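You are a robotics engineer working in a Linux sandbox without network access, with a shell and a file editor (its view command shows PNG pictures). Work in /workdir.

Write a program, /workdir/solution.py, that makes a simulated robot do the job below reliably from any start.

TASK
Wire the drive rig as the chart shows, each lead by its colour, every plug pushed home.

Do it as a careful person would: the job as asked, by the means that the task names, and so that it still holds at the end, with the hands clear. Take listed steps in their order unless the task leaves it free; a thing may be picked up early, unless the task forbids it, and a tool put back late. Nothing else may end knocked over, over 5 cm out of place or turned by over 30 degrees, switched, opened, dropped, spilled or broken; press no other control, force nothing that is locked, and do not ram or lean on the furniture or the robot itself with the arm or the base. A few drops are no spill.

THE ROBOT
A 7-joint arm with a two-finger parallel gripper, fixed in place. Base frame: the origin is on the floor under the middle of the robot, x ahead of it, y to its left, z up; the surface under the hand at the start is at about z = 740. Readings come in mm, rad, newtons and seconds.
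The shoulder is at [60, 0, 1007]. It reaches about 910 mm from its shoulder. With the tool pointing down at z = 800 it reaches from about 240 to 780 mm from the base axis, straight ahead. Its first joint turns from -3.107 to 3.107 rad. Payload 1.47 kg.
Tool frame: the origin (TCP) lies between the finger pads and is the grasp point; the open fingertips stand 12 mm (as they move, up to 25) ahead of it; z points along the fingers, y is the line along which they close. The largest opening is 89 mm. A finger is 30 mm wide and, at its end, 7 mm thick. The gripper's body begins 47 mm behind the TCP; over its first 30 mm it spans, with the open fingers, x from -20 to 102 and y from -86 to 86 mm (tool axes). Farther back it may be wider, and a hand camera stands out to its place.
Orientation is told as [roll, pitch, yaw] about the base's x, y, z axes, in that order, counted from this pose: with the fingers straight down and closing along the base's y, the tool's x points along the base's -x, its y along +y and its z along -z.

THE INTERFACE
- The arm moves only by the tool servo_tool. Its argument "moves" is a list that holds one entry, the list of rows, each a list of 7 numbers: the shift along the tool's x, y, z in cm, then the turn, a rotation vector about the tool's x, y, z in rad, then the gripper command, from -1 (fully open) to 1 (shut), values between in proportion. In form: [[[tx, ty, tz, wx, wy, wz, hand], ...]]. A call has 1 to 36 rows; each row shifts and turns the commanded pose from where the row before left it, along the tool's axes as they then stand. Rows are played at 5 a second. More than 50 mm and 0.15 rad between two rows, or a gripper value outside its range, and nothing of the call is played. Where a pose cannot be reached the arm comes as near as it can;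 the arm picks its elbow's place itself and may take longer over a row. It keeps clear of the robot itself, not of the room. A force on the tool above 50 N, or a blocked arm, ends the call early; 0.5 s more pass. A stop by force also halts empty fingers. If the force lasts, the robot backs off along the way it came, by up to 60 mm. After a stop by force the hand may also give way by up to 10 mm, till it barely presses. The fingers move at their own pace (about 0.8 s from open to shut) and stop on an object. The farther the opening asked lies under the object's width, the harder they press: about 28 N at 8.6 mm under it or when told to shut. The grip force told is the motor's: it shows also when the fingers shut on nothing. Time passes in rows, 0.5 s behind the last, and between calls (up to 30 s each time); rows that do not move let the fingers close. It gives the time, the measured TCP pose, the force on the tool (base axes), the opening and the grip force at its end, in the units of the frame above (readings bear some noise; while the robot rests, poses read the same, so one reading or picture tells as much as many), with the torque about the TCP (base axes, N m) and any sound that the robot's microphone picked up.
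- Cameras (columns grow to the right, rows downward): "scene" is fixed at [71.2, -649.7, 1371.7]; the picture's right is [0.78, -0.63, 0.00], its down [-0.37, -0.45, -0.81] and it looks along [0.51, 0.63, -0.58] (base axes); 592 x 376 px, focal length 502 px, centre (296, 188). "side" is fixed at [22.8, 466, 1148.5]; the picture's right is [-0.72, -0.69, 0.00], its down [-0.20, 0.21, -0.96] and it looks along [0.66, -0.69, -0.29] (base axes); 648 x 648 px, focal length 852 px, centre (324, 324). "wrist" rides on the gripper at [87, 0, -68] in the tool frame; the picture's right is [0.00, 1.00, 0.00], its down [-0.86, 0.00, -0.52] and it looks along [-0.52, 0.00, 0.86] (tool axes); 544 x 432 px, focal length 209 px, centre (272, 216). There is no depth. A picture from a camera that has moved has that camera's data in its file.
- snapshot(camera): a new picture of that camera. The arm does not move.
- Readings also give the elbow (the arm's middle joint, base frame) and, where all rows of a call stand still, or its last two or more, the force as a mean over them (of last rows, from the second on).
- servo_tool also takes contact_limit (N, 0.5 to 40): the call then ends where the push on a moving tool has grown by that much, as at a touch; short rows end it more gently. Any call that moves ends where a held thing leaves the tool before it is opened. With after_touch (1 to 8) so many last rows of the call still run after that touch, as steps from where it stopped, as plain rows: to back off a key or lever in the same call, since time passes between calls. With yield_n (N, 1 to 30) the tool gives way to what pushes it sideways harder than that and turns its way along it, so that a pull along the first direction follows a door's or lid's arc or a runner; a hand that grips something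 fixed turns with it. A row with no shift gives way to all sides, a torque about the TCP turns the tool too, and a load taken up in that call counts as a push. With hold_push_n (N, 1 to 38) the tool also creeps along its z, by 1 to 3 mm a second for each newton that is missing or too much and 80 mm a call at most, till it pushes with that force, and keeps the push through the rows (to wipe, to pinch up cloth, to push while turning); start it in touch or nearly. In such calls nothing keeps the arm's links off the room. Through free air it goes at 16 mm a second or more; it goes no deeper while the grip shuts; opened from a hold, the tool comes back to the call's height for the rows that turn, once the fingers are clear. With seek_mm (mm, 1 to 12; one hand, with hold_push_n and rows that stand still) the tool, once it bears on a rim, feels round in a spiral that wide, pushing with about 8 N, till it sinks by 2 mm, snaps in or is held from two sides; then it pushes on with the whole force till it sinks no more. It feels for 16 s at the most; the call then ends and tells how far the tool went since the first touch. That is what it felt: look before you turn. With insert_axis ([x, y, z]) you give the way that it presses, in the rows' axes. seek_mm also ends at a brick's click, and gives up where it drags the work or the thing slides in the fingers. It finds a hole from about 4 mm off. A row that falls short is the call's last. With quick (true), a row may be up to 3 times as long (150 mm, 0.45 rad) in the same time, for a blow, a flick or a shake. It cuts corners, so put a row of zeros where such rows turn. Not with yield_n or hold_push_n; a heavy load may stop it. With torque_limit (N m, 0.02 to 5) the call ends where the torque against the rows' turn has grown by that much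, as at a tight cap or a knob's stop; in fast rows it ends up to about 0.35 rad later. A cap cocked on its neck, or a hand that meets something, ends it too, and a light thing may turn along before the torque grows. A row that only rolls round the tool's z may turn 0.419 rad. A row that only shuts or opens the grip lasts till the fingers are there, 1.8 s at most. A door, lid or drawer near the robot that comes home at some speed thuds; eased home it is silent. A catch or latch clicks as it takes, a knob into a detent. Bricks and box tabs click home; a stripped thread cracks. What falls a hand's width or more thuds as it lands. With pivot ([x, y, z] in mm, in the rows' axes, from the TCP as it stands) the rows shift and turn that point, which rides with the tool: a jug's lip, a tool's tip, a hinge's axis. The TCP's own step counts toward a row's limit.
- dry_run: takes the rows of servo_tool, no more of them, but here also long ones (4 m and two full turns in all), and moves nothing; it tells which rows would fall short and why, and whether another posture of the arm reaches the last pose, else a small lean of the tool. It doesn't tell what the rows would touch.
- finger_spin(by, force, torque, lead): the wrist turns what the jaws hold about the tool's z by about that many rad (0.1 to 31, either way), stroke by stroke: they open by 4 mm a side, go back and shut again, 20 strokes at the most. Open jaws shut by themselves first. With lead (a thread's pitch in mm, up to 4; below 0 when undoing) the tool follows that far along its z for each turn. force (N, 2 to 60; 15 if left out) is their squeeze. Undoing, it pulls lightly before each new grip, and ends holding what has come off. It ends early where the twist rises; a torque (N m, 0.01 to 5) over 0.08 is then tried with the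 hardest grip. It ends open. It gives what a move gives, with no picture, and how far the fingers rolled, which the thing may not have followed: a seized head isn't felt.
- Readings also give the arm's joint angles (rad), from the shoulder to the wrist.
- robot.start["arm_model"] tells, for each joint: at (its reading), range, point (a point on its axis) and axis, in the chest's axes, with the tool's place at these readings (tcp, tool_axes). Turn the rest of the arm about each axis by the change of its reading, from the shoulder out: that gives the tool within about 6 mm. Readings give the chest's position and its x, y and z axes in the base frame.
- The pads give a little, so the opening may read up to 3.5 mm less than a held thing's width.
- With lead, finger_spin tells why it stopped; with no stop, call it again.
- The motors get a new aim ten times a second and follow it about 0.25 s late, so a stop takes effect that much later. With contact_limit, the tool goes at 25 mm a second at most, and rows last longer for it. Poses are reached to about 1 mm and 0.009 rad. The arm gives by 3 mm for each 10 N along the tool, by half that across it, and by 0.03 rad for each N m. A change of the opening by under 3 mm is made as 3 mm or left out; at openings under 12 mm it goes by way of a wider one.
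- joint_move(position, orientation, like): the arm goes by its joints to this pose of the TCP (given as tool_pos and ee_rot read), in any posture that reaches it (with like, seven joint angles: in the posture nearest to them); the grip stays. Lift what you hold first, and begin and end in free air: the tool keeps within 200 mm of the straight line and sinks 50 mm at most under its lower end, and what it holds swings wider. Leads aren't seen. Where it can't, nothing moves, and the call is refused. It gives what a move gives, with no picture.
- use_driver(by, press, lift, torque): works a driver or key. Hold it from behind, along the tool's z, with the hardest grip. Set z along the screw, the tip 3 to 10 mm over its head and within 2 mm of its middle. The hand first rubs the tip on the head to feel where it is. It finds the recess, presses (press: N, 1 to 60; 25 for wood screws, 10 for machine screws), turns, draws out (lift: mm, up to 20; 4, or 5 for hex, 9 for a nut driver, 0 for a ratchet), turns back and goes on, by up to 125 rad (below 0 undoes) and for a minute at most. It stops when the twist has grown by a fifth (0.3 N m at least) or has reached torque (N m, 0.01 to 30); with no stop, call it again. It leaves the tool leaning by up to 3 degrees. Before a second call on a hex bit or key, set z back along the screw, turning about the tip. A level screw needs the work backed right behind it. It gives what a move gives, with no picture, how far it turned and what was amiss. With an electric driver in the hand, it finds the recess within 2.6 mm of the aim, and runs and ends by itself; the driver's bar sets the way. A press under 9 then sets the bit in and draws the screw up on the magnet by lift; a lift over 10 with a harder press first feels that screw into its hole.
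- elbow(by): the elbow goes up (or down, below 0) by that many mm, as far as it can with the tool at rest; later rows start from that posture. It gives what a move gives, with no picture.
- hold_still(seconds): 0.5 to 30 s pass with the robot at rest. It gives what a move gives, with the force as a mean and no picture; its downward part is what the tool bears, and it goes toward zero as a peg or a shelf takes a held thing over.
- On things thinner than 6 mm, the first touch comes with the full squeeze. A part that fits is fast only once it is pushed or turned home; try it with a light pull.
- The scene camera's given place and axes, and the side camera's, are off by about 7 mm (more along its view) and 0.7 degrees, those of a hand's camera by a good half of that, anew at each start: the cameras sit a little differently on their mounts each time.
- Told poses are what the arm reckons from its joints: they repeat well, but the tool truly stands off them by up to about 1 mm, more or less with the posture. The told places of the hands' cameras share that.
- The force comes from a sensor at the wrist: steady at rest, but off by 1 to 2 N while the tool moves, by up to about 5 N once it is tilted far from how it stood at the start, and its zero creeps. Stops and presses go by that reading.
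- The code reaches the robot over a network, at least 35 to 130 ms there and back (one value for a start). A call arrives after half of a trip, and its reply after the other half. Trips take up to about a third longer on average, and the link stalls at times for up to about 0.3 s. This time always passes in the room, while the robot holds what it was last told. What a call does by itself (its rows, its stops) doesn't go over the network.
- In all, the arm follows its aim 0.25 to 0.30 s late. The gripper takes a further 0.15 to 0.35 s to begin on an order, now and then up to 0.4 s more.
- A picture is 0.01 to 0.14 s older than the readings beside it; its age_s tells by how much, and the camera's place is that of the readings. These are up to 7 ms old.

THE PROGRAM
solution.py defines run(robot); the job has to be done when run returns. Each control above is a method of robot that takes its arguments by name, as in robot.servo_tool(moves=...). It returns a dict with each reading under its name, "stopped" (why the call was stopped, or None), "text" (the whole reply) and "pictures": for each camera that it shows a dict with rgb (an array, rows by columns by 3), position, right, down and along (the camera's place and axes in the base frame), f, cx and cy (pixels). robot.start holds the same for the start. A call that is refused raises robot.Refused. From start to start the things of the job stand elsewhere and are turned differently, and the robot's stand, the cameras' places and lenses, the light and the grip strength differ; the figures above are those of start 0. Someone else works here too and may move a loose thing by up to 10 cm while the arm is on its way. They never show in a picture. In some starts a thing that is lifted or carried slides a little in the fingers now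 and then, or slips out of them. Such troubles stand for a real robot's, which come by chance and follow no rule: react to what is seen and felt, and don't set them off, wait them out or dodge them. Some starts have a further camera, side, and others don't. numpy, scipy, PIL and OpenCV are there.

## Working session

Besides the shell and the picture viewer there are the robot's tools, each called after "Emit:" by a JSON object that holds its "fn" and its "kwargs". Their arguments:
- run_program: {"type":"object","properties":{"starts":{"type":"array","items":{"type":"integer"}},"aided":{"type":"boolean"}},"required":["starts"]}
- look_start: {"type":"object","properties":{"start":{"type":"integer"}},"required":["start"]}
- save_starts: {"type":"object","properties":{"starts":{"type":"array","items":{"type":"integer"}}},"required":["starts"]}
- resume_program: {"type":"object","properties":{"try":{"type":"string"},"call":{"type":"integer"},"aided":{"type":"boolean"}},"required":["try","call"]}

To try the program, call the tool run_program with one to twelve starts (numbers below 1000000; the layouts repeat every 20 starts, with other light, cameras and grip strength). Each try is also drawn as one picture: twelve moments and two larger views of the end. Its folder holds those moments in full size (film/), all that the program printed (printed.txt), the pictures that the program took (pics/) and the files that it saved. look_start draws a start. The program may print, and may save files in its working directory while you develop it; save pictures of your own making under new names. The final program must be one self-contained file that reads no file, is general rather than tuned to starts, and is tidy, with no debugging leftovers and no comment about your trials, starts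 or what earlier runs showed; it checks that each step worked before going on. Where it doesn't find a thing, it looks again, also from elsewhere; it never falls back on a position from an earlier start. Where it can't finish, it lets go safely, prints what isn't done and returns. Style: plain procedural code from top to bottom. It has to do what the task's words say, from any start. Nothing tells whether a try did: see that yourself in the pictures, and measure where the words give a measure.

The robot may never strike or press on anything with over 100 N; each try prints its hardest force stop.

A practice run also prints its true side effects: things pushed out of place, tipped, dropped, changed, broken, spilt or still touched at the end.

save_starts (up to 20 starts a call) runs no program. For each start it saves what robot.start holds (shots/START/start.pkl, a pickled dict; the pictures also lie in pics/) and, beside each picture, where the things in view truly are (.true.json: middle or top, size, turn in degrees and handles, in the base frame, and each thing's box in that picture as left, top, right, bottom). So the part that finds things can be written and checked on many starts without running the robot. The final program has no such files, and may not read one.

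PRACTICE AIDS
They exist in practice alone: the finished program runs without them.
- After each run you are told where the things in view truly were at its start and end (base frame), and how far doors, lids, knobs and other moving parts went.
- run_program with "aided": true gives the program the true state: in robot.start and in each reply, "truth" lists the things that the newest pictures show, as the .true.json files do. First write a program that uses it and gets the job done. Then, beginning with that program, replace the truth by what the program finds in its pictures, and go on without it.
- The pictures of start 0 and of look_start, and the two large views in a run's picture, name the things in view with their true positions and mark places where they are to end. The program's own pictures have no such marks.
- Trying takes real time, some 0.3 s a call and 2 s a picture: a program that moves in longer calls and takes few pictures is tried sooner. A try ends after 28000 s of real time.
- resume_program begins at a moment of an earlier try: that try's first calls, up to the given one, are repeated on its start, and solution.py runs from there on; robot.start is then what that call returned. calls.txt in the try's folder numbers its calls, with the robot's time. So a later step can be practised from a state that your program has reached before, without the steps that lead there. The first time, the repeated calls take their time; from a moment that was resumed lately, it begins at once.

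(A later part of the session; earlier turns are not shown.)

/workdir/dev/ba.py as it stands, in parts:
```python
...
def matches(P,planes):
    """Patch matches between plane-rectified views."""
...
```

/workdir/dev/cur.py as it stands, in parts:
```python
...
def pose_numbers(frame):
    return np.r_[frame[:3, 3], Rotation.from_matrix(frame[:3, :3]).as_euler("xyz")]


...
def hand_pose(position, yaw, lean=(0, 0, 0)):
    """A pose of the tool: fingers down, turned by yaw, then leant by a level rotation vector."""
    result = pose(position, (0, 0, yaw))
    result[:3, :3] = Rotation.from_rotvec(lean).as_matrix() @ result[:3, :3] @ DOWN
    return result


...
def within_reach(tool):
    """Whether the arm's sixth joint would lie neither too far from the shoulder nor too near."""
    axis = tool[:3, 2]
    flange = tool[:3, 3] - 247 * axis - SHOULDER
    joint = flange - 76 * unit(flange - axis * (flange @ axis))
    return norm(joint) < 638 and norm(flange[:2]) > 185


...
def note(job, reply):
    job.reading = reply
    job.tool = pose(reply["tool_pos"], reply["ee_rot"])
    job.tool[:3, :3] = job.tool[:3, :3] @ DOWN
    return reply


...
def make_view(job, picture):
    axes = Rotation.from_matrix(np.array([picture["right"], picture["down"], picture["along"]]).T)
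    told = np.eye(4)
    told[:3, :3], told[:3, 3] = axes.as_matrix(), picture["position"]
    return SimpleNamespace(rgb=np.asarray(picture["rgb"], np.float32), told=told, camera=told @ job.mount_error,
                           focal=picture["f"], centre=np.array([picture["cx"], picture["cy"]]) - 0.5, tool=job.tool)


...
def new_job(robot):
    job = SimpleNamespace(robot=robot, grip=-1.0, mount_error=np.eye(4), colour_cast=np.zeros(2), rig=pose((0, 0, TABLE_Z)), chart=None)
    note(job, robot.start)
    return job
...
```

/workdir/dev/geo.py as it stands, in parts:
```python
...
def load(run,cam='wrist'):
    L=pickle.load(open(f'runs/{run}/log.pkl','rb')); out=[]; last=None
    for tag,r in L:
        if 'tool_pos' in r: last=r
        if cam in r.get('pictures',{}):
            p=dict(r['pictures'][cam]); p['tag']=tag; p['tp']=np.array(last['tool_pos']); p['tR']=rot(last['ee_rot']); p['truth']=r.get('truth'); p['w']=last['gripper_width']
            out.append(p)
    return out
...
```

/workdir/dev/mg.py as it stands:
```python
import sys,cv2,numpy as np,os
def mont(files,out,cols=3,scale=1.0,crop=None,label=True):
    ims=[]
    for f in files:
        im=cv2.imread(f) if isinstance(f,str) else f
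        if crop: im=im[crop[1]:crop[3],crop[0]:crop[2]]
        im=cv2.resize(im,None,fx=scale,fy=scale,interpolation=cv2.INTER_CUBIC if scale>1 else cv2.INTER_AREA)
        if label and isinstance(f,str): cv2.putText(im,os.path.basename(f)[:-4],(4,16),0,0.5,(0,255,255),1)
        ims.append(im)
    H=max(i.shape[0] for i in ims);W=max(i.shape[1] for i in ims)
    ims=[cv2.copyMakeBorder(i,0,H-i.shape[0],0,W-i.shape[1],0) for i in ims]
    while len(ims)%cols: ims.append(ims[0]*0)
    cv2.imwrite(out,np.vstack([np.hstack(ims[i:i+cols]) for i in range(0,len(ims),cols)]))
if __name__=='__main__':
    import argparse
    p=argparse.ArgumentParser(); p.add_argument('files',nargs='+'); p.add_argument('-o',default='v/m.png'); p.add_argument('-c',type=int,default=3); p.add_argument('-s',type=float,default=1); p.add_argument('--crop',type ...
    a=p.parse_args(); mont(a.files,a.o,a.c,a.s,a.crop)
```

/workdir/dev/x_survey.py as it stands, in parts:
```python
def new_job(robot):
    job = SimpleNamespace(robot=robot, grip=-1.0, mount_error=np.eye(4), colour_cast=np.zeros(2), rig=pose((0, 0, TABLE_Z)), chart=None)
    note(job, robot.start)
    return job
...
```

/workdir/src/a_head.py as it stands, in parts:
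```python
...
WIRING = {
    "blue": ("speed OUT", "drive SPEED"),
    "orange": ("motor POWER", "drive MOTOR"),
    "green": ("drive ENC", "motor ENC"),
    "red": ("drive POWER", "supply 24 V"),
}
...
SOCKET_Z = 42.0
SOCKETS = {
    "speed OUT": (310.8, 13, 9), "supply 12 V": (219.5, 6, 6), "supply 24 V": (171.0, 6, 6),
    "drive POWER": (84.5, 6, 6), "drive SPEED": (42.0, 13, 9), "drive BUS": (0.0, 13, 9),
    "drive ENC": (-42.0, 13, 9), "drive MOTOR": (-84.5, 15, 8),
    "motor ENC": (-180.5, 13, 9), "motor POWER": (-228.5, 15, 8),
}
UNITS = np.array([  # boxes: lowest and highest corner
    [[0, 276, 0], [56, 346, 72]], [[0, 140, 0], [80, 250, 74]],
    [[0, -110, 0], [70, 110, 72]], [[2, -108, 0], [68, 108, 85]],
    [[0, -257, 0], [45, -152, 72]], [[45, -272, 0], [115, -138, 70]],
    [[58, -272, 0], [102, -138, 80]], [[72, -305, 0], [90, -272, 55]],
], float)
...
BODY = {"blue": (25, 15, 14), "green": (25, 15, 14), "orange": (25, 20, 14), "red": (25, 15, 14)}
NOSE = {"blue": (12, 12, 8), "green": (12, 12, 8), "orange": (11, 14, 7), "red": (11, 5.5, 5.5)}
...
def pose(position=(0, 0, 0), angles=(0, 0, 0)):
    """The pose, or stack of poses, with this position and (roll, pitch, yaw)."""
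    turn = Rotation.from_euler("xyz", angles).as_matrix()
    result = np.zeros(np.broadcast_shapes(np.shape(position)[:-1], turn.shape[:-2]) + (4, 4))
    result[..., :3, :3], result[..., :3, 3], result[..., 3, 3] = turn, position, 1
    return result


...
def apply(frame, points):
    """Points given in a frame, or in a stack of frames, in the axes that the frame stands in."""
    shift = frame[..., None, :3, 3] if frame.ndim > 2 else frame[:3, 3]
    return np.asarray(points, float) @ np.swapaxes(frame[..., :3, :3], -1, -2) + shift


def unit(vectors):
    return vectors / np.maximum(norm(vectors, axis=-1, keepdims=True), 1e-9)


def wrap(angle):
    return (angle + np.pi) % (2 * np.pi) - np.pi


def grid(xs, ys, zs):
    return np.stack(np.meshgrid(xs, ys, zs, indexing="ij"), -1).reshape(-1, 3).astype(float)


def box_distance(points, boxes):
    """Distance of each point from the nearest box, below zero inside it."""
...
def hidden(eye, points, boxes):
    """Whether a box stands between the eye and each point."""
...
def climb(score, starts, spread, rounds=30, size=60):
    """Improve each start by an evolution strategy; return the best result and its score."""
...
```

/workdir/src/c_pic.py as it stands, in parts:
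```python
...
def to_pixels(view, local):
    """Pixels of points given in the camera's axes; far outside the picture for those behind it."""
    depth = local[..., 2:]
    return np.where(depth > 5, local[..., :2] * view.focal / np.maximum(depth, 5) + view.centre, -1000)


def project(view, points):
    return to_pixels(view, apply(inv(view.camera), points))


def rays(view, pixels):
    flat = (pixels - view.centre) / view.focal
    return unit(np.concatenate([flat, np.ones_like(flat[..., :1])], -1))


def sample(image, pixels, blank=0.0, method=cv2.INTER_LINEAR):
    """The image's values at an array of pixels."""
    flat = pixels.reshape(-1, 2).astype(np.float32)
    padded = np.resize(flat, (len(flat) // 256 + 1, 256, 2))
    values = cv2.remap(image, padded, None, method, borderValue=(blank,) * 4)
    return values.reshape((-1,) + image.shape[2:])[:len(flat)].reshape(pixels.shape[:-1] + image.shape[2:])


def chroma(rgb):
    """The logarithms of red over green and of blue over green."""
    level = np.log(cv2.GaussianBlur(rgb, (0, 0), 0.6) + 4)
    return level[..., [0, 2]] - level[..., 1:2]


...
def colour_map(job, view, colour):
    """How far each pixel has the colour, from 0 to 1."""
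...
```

```bash
cd /workdir; cat > dev/rd.py <<'E'
import sys,pickle,glob,cv2,numpy as np; sys.path.insert(0,'dev')
from cur import *
from mg import mont
np.set_printoptions(suppress=True,precision=3,linewidth=200)
def read(run):
    """job, log, and views by log index"""
    L,j=pickle.load(open(f'runs/{run}/log.pkl','rb'))
    job=new_job(SimpleNamespace(start=L[0][2])); vars(job).update(j)
    files=[f for f in sorted(glob.glob(f'runs/{run}/pics/*_wrist.png'),key=lambda f:int(f.split('/')[-1].split('_')[0]))][1:]
    V={}; k=0
    for i,(n,a,r) in enumerate(L):
        if n[0]=='#': continue
        if 'tool_pos' in r: note(job,r)
        if n=='snapshot' and 'wrist' in r['pictures']:
            p=dict(r['pictures']['wrist']); p['rgb']=cv2.imread(files[k])[...,::-1]; v=make_view(job,p); v.file=files[k]; v.truth=r.get('truth'); v.n=i; v.width=job.reading['gripper_width']; V[i]=v; k+=1
    return job,L,V
def bgr(v): return np.ascontiguousarray(v.rgb[...,::-1]).astype(np.uint8)
E
python3 - <<'E'
import sys; sys.path.insert(0,'dev')
from rd import *
job,L,V=read('007_start0'); print(pose_numbers(job.mount_error),pose_numbers(job.rig),pose_numbers(job.chart),job.chart_box)
D=[r for n,a,r in L if n=='dry_run']; i=0
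print(D[0]['text'],[k for k in D[0]])
for lean in (-0.3, 0, 0.3):
  for z in (766, 875):
    o=[]
    for xs in ([260, 245, 230, 215, 200, 185, 170, 155], [700, 720, 740, 760, 780, 800, 820, 840]):
        for x in xs:
            t=D[i]['text']; i+=1
            o.append(f"{x}:{int(within_reach(hand_pose((x,0,z),np.pi,(0,lean,0))))}{int('short by' not in t)}")
    print(lean,z,' '.join(o))
print(D[32+3]['text']); print(D[32+13]['text'])
job,L,V=read('007_start2')
mont([bgr(v) for v in list(V.values())[:9]],'v/m.png',3)
E
```

```text
[ 0.545 -3.678  4.994 -0.001 -0.002  0.007] [ 559.195 -174.883  740.594    0.       0.      -0.   ] [ 838.284 -174.926  740.594    0.       0.3     -0.077] [[[   0. -205.  -50.]
  [ 200.  240.  290.]]]
would fall short: row 1 (row 1: the arm would meet the robot's body; short by 57.0 mm and 0.087 rad; another posture of the arm reaches the last pose) ['stopped', 'text', 'would fall short', 'truth', 'pictures']
-0.3 766 260:00 245:00 230:00 215:00 200:00 185:00 170:00 155:00 700:11 720:11 740:11 760:11 780:11 800:11 820:11 840:11
-0.3 875 260:00 245:00 230:00 215:00 200:00 185:00 170:00 155:00 700:11 720:11 740:11 760:11 780:11 800:11 820:11 840:01
0 766 260:11 245:00 230:00 215:00 200:00 185:00 170:00 155:00 700:11 720:11 740:11 760:11 780:01 800:00 820:00 840:00
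0 875 260:11 245:01 230:01 215:01 200:01 185:00 170:00 155:00 700:11 720:11 740:11 760:11 780:00 800:00 820:00 840:00
0.3 766 260:11 245:11 230:11 215:11 200:11 185:11 170:01 155:00 700:01 720:00 740:00 760:00 780:00 800:00 820:00 840:00
0.3 875 260:11 245:11 230:11 215:11 200:11 185:11 170:01 155:01 700:01 720:00 740:00 760:00 780:00 800:00 820:00 840:00
would fall short: row 1 (row 1: the arm would meet the robot's body; short by 40.0 mm and 0.0 rad; another posture of the arm reaches the last pose)
would fall short: row 1 (row 1: joint 1 at its end (1 is at the shoulder); short by 17.0 mm and 0.0 rad; no clear posture reaches the last pose from here; it does with the tool turned by [0.367, -0.367, 0.0] rad about the base axes)
```

View /workdir/v/m.png

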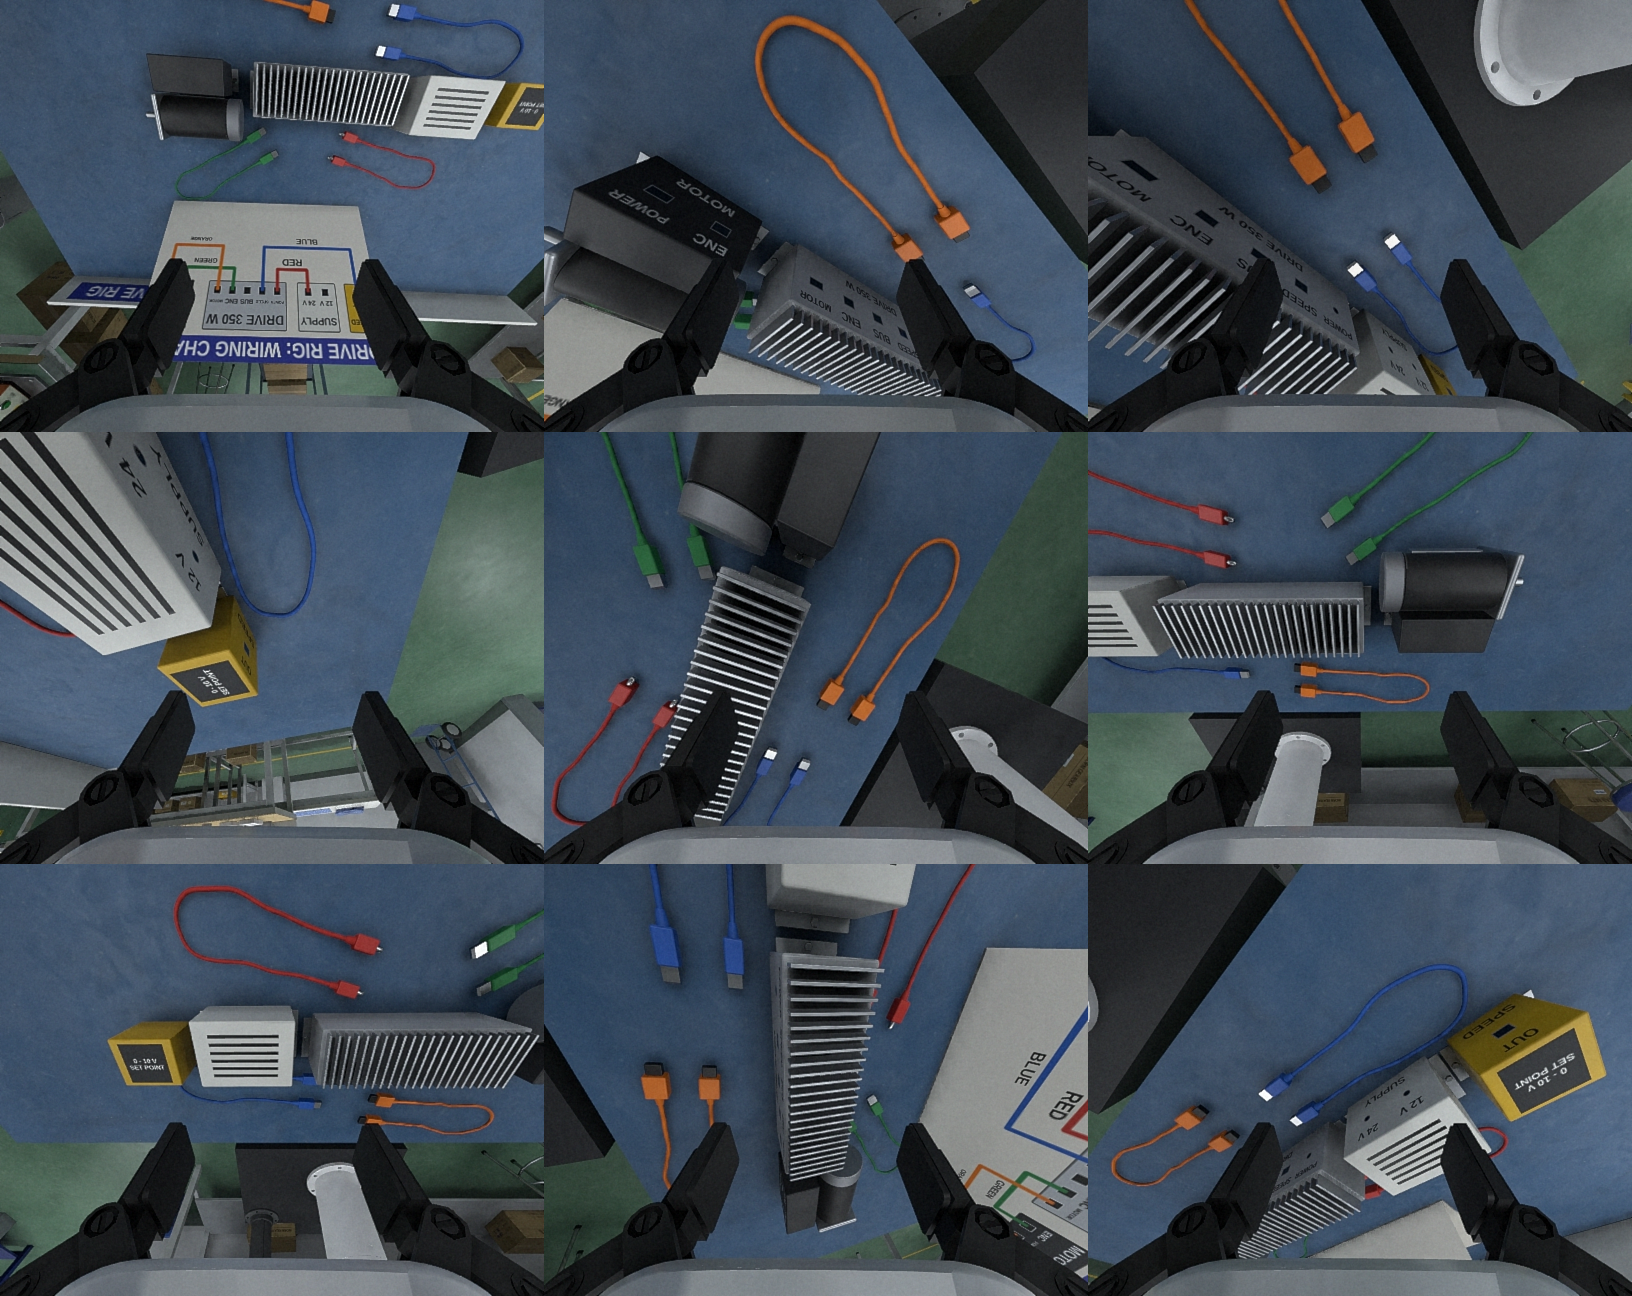

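```bash
cd /workdir; cat > src/e_plug.py <<'E'
# ---------------------------------------------------------------- seeing plugs

def plug_boxes(colour):
    """The body and the nose."""
    body, nose = np.array(BODY[colour]) / 2, np.array(NOSE[colour]) / 2
    ahead = [body[0] + nose[0], 0, 0]
    return np.array([[-body, body], [ahead - nose, ahead + nose]])


def plug_edges(colour):
    """Points along a plug's edges, with the way each edge runs, its two faces, its radius and its part."""
    axes, edges = np.eye(3), []
    body, nose = plug_boxes(colour)
    boxes = [(body, 1.2, "body")] + ([] if colour == "red" else [(nose, 0.0, "nose")])
    for (low, high), radius, part in boxes:
        for along, first, second in product(range(3), (-1, 1), (-1, 1)):
            faces = first * axes[along - 1], second * axes[along - 2]
            half, count = (high - low) / 2 - radius, int((high - low)[along] / 3.5 + 0.5)
            for step in (np.arange(count) + 0.5) * 2 / count - 1:
                point = (low + high) / 2 + half * (faces[0] + faces[1] + step * axes[along])
                edges.append((point, axes[along], *faces, radius, part))
    rods = [(-14.0, 3.2, "tail"), (-17.0, 2.8, "tail"), (-20.0, 2.4, "tail")]
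    rods += [(x, 2.75, "nose") for x in (14.0, 17.0, 20.0)] if colour == "red" else []
    for (x, radius, part), side in product(rods, (-1, 1)):
        edges.append((x * axes[0], side * axes[0], np.zeros(3), np.zeros(3), radius, part))
    return [np.array(column) for column in zip(*edges)]


def outline_match(view, image, colour, edges, plugs, coarse):
    """For each pose of a plug, how well its edges lie on those of a picture (colours and colour map)."""
    points, along, face, other_face, radius, part = edges
    to_camera = inv(view.camera) @ plugs
    eye = inv(to_camera)[:, None, :3, 3]
    sight = eye - points
    pixel = norm(sight, axis=-1, keepdims=True) / view.focal
    across = np.cross(along, unit(sight))
    length = norm(across, axis=-1)
    across = unit(across) * np.where((across * (face + other_face)).sum(-1, keepdims=True) < 0, -1, 1)
    shows, other_shows = (sight * face).sum(-1) > 0, (sight * other_face).sum(-1) > 0
    rim, fold = (shows != other_shows) | ~face.any(1), shows & other_shows
    spots = points + radius[:, None] * np.where(fold[..., None], unit(face + other_face), across)
    length = length * ((part == "body") | ~hidden(eye, spots, plug_boxes(colour)[:1] * 0.97))

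    def at(spots):
        return sample(image, to_pixels(view, apply(to_camera, spots)))

    reach = across * pixel
    coloured = at(spots - 1.8 * reach)[..., 3] - at(spots + 1.8 * reach)[..., 3]
    match = (coloured - 0.3) * rim * (part != "nose")
    if not coarse:
        step = norm(at(spots - 0.7 * reach)[..., :3] - at(spots + 0.7 * reach)[..., :3], axis=-1)
        match += step / (step + 0.35) * np.where(part == "nose", rim + 0.5 * fold, rim * coloured.clip(0) + 0.7 * fold)
    body = at(grid([-9, -3, 3], [-3, 3], [0]))[..., 3].mean(1)
    nose = at(grid([19, 22], [0], [0]))[..., 3].mean(1)
    return (match * length).sum(1) / 36 + 0.4 * (body - 1) - 0.25 * nose


def plug_matcher(job, views, colour):
    """A function that tells how well plug poses agree with these views."""
    edges = plug_edges(colour)
    images = [np.dstack([view.rgb / np.median(view.rgb), colour_map(job, view, colour)]) for view in views]

    def match(plugs, coarse=False):
        return np.mean([outline_match(view, image, colour, edges, plugs, coarse)
                        for view, image in zip(views, images)], 0)
    return match


def fit_loose_plug(job, views, colour, near):
    """The pose of the plug that lies near this point, and how well it matches."""
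    match = plug_matcher(job, views, colour)
    corners = grid(*plug_boxes(colour)[0].T * 0.95)

    def score(numbers, coarse=False):
        plugs = pose(numbers[:, :3], numbers[:, 3:])
        height = apply(plugs, corners)[..., 2].min(1) - job.rig[2, 3]
        tilt = np.hypot(np.sin(2 * numbers[:, 3]) / 2, numbers[:, 4])
        return (match(plugs, coarse) + 0.05 * np.minimum(height + 0.5, 0)
                - 0.01 * np.log1p((tilt / 0.05) ** 2) - 0.01 * np.log1p(height ** 2))

    random = np.random.default_rng(0)
    tries = random.normal([*near, 0, 0, 0], [3, 3, 3, 0.4, 0.3, 0], (3000, 6))
    tries[:, 5] = random.uniform(-np.pi, np.pi, len(tries))
    rough, _ = climb(lambda numbers: score(numbers, True), tries[np.argsort(-score(tries, True))[:5]],
                     (2, 2, 2, 0.3, 0.2, 0.2), 10, 50)
    starts = [[*rough[:3], roll, *rough[4:]] for roll in (-0.8, -0.4, 0, 0.4, 0.8, np.pi / 2)]
    best, _ = climb(score, starts, (0.8, 0.8, 1.2, 0.12, 0.12, 0.05), 22, 40)
    plug = pose(best[:3], best[3:])
    return plug, match(plug[None])[0]


def fit_held_plug(job, view, colour, expected):
    """The pose of the plug in the tool's frame, and how well it matches."""
    match = plug_matcher(job, [view], colour)

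    def held(numbers):
        return pose(expected[:3, 3] + numbers[..., :3]) @ pose((0, 0, 0), numbers[..., 3:] * [0, 1, 0]) @ (
            pose(-expected[:3, 3]) @ expected @ pose((0, 0, 0), numbers[..., 3:] * [1, 0, 1]))

    def score(numbers):
        doubt = np.log1p((numbers / [1.5, 1, 1.5, 0.1, 0.05, 0.03]) ** 2).sum(1)
        return match(view.tool @ held(numbers)) - 0.01 * doubt

    tries = np.random.default_rng(0).normal(0, [5, 0.7, 4, 0.15, 0.3, 0.03], (3000, 6))
    starts = np.r_[np.zeros((1, 6)), tries[np.argsort(-score(tries))[:4]]]
    best, _ = climb(score, starts, (1, 0.5, 1, 0.08, 0.06, 0.02), 25, 50)
    return held(best), match(view.tool @ held(best[None]))[0]


def spot_plugs(job, views, colour):
    """Points where the views show a patch of this colour as thick as a plug that isn't plugged in yet."""
    depths = [cv2.distanceTransform(np.uint8(colour_map(job, view, colour) > 0.5), cv2.DIST_L2, 5) for view in views]
    view, to_rig, spots = views[0], inv(job.rig), []
    eye = apply(to_rig, view.camera[:3, 3])
    smooth = cv2.GaussianBlur(depths[0], (0, 0), 1.5)
    for row, column in np.argwhere((smooth == cv2.dilate(smooth, np.ones((9, 9)))) & (smooth > 1.3)):
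        way = (to_rig @ view.camera)[:3, :3] @ rays(view, np.array([column, row], float))
        if way[2] > -0.3:
            continue
        line = eye + np.outer((np.arange(7, 110, 2.0) - eye[2]) / way[2], way)
        if min([np.inf] + [norm(line - seat(name)[:3, 3], axis=1).min() for name in job.plugged & set(WIRING[colour])]) < 14:
            continue
        line = line[~hidden(eye, line, UNITS) & (np.abs(line[:, :2] - [100, 40]) < [300, 520]).all(1)]
        if job.chart is not None and len(line):
            line = line[box_distance(apply(inv(job.chart) @ job.rig, line), job.chart_box) > 3]
        if len(line):
            points = apply(job.rig, line if len(views) > 1 else line[:1])
            thickness = np.min([sample(depth, project(each, points)) * norm(points - each.camera[:3, 3], axis=1)
                                / each.focal for each, depth in zip(views, depths)], 0)
            best = np.argmax(thickness - 0.01 * points[:, 2])
            if 4.5 < thickness[best] < 18 and all(norm(points[best] - other) > 15 for other in spots):
                spots.append(points[best])
    return spots


def seat(name):
    """The pose, in the rig's frame, of a plug that is home in this socket."""
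    return pose((-12.5, SOCKETS[name][0], SOCKET_Z))


E
sed -i 's/chart=None)/chart=None, plugged=set())/' dev/x_survey.py
cat src/a_head.py src/b_move.py src/c_pic.py src/d_rig.py src/e_plug.py dev/x_survey.py > dev/cur.py
cat >> dev/rd.py <<'E'
def overlay(v,colour,T,s=5,half=36,centre=None,gam=0.75):
    c=np.round(project(v,T[:3,3] if centre is None else centre)).astype(int)
    im=cv2.getRectSubPix(bgr(v),(2*half+1,2*half+1),(float(c[0]),float(c[1])))
    im=cv2.resize(im,None,fx=s,fy=s,interpolation=cv2.INTER_CUBIC); im=(255*(im/255.)**gam).astype(np.uint8)
    eye=apply(inv(T),v.camera[:3,3])
    for lo,hi in plug_boxes(colour):
        P=grid(*np.array([lo,hi]).T); U=(project(v,apply(T,P))-c+half+.5)*s-.5
        for i in range(8):
            for b in(1,2,4):
                if i&b: continue
                vis=any((eye[a]>hi[a] if i&(4>>a) else eye[a]<lo[a]) for a in range(3) if (4>>a)!=b)
                if vis: cv2.line(im,tuple(np.int32(U[i]*16)),tuple(np.int32(U[i|b]*16)),(255,0,255),1,cv2.LINE_AA,4)
    return im
def truth_plugs(L,colour,upto=None):
    out=[]
    for n,a,r in L[:upto]:
        if n[0]!='#':
            for t in r.get('truth') or []:
                if t['name']==colour+' plug' and not any(norm(np.array(t['centre'])-c['centre'])<2 for c in out): out.append(t)
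    return out
OFF={'blue':-2,'green':-2,'orange':-0.5,'red':0.5}
def true_centre(t,colour):
    a=np.radians(t['yaw']+90); return np.array(t['centre'])+OFF[colour]*np.array([np.cos(a),np.sin(a),0])
E
cat > dev/t2.py <<'E'
import sys,time; sys.path.insert(0,'dev')
from rd import *
ims=[]
for run in sys.argv[1:]:
    job,L,V=read(run); V=list(V.values()); job.plugged=set()
    for k,col in enumerate(WIRING):
        vs=V[9+2*k:11+2*k]; TT=truth_plugs(L,col)
        print(run,col,'survey',[len(spot_plugs(job,[v],col)) for v in V[:9]])
        for sp in spot_plugs(job,vs,col):
            t0=time.time(); T,m=fit_loose_plug(job,vs,col,sp); n=pose_numbers(T)
            t=min(TT,key=lambda t:norm(t['centre']-sp))
            print('   spot',(sp-t['centre']).round(0),'fit',(n[:3]-true_centre(t,col)).round(1),np.degrees([n[3],n[4],wrap(n[5]-np.radians(t['yaw']+90))]).round(1),round(m,2),round(time.time()-t0,1))
            ims.append(overlay(vs[0],col,T,4,28))
mont(ims,'v/m.png',8)
E
python3 dev/t2.py 007_start0 007_start1 007_start2
```

```text
007_start0 blue survey [2, 5, 3, 2, 5, 2, 4, 8, 2]
   spot [-0.  5.  1.] fit [-0.4  1.4  2.6] [ 3.7 11.2  2.9] 1.2 1.9
   spot [-2.  6.  1.] fit [-0.9  1.7  2.3] [ 0.3 11.3 -0.4] 1.17 1.4
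007_start0 orange survey [2, 3, 2, 0, 2, 2, 2, 3, 2]
   spot [  24. -103.    1.] fit [ 22.6 -90.6   3.9] [ 81.6   0.9 165.7] 0.2 1.5
   spot [ 1. -2.  3.] fit [-0.1 -1.2  0.6] [-1.4 -0.7 -0.1] 1.51 1.4
   spot [ 2. -3.  3.] fit [ 0.5 -1.2  0.8] [ 1.  -0.1  0.4] 1.47 1.5
007_start0 green survey [2, 1, 0, 0, 5, 2, 6, 2, 1]
   spot [0. 1. 3.] fit [-1.  -1.   1.6] [-2.9  3.   0.9] 1.13 1.2
007_start0 red survey [2, 0, 1, 0, 6, 5, 4, 2, 1]
   spot [-1. -3.  1.] fit [-0.3  1.2  0.1] [-0.5 -0.3  0.1] 1.14 0.9
   spot [0. 3. 1.] fit [-0.9  1.1  0.2] [ 0.6  1.2 -0.9] 1.1 1.0
007_start1 blue survey [10, 4, 3, 3, 2, 4, 6, 8, 5]
   spot [-1.  4. -0.] fit [-0.9  0.4  2.1] [0.3 4.6 0.8] 1.21 1.5
   spot [-9. 20. 24.] fit [-1.   1.8  2.9] [  72.1   -4.2 -165.8] 0.62 1.2
   spot [-1.  2. -0.] fit [-0.7  0.4  2. ] [-1.5 10.5 -2. ] 1.19 1.3
007_start1 orange survey [2, 3, 2, 0, 4, 2, 1, 5, 3]
   spot [-0.  1.  2.] fit [-1.  -0.3 -0.1] [-1.4  1.4  0.5] 1.49 1.4
   spot [-2. -1. -0.] fit [-1.7 -0.6 -0.4] [2.2 0.8 0.6] 1.52 1.5
007_start1 green survey [2, 0, 0, 0, 7, 3, 7, 2, 1]
   spot [ -0. -13.  -0.] fit [-1.2 -2.4  1.1] [ 0.2 -1.4 -1. ] 0.99 1.3
   spot [-1. -3. -0.] fit [-0.8 -1.6  1. ] [2.9 3.3 0.9] 1.12 1.2
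007_start1 red survey [2, 0, 0, 0, 6, 2, 4, 2, 1]
   spot [-0.  1. -0.] fit [-0.7  0.8 -0.2] [ 1.2  1.1 -0.9] 1.12 0.9
   spot [-1. -2. -0.] fit [-0.6  0.7  0.1] [-2.9  1.2 -0.9] 1.11 1.0
007_start2 blue survey [7, 2, 2, 0, 2, 1, 3, 9, 2]
   spot [-0.  6. -0.] fit [-0.1  1.7  2.3] [ 0.5  3.5 -1.1] 1.24 1.7
   spot [-1.  4. -0.] fit [0.2 2.2 2.1] [-0.6  3.5 -0.5] 1.14 1.4
007_start2 orange survey [1, 2, 2, 0, 2, 2, 2, 2, 2]
   spot [-1. -0. -0.] fit [-0.9  0.4  0.8] [1.9 1.8 1.3] 1.48 2.1
   spot [-1.  0. -0.] fit [-0.5 -0.2  0.3] [1.8 0.6 0.6] 1.52 1.8
007_start2 green survey [2, 2, 0, 0, 3, 3, 2, 1, 0]
   spot [ 5. -7.  2.] fit [-0.2  0.2  1. ] [ 2.8  1.7 -0.5] 1.11 1.2
   spot [-0.  1.  2.] fit [-0.5  0.5  0.4] [-2.6  2.1 -0.1] 1.1 1.3
007_start2 red survey [2, 0, 0, 0, 5, 2, 3, 1, 1]
   spot [ 1.  5. -0.] fit [-0.1  2.1  0.1] [-0.9  0.6  0.2] 1.17 0.9
   spot [1. 3. 2.] fit [0.3 1.6 0.5] [-3.4  2.1 -1. ] 1.13 0.9
```

View /workdir/v/m.png

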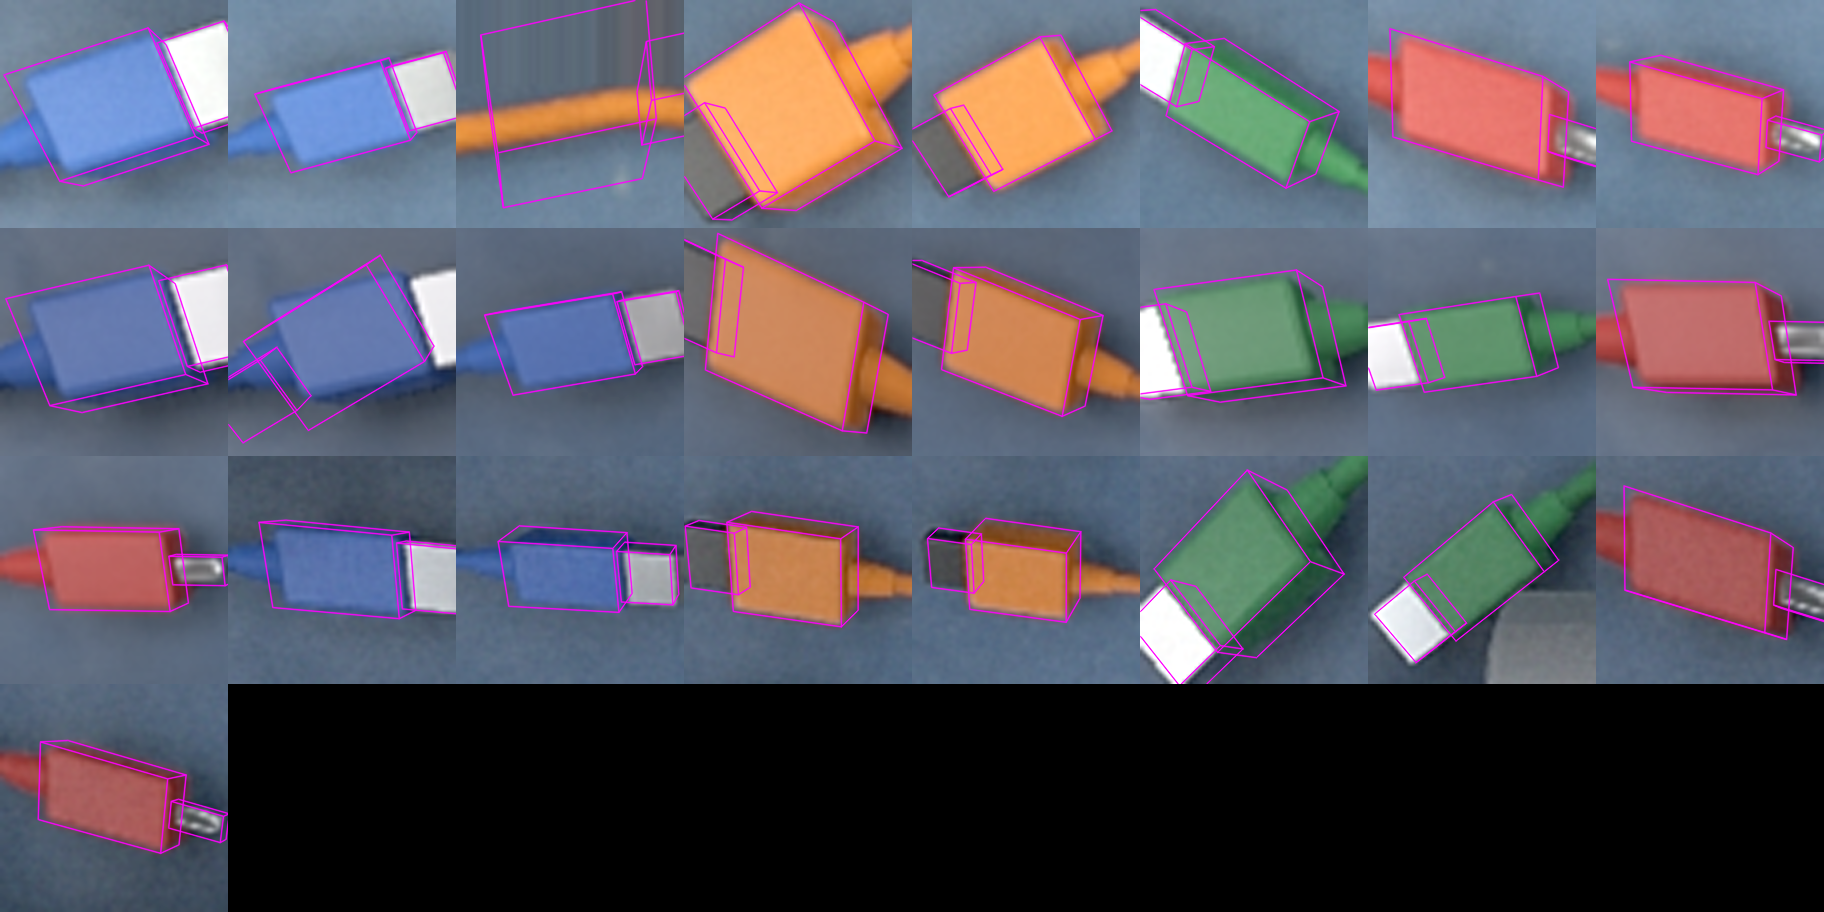

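```bash
cd /workdir; cat > dev/t3.py <<'E'
import sys,time; sys.path.insert(0,'dev')
from rd import *
import geo
# orthophotos of plugs at the top plane (z=754) and nose plane, averaged over many views, in the truth frame
c0=np.array([0.7,-3.65,5.2,-0.0004,-0.003,0.008])
acc={c:[] for c in WIRING}
for run in ['007_start0','007_start1','007_start2']:
    job,L,V=read(run); V=list(V.values())
    for k,col in enumerate(WIRING):
        for t in truth_plugs(L,col):
            T=pose(t['centre'],(0,0,np.radians(t['yaw']+90)))
            ims=[]
            for v in V[9+2*k:11+2*k]:
                row=[]
                for z in (7+job.rig[2,3]-740,3.5+job.rig[2,3]-740):
                    P=np.stack(np.meshgrid(np.arange(-30,30,0.125),np.arange(-14,14,0.125),[z]),-1)[:,:,0]
                    row.append(sample(v.rgb,project(v,apply(T,P)),0,cv2.INTER_CUBIC))
                ims.append(row)
            acc[col].append(np.mean(ims,0))
out=[]
for col in WIRING:
    for a in acc[col][:4]:
        im=np.ascontiguousarray(np.clip(a[0],0,255)[...,::-1]).astype(np.uint8)
        for x in range(-25,30,5): cv2.line(im,((x+30)*8,0),((x+30)*8,224 if x%10==0 else 30),(0,255,255) if x==0 else (255,255,255),1)
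        out.append(im)
mont(out,'v/m.png',4)
job,L,V=read('007_start1'); V=list(V.values())
ims=[]
for v in (V[1],V[9],V[5]):
    ch=chroma(v.rgb)-job.colour_cast
    ims+=[bgr(v),cv2.applyColorMap(np.uint8(np.clip((ch[...,1]-0.1)*400,0,255)),cv2.COLORMAP_JET),cv2.applyColorMap(np.uint8(np.clip((ch[...,1]+0.6*ch[...,0]+0.1)*500,0,255)),cv2.COLORMAP_JET)]
mont(ims,'v/m2.png',3)
E
python3 dev/t3.py
```

```text
(no output)
```

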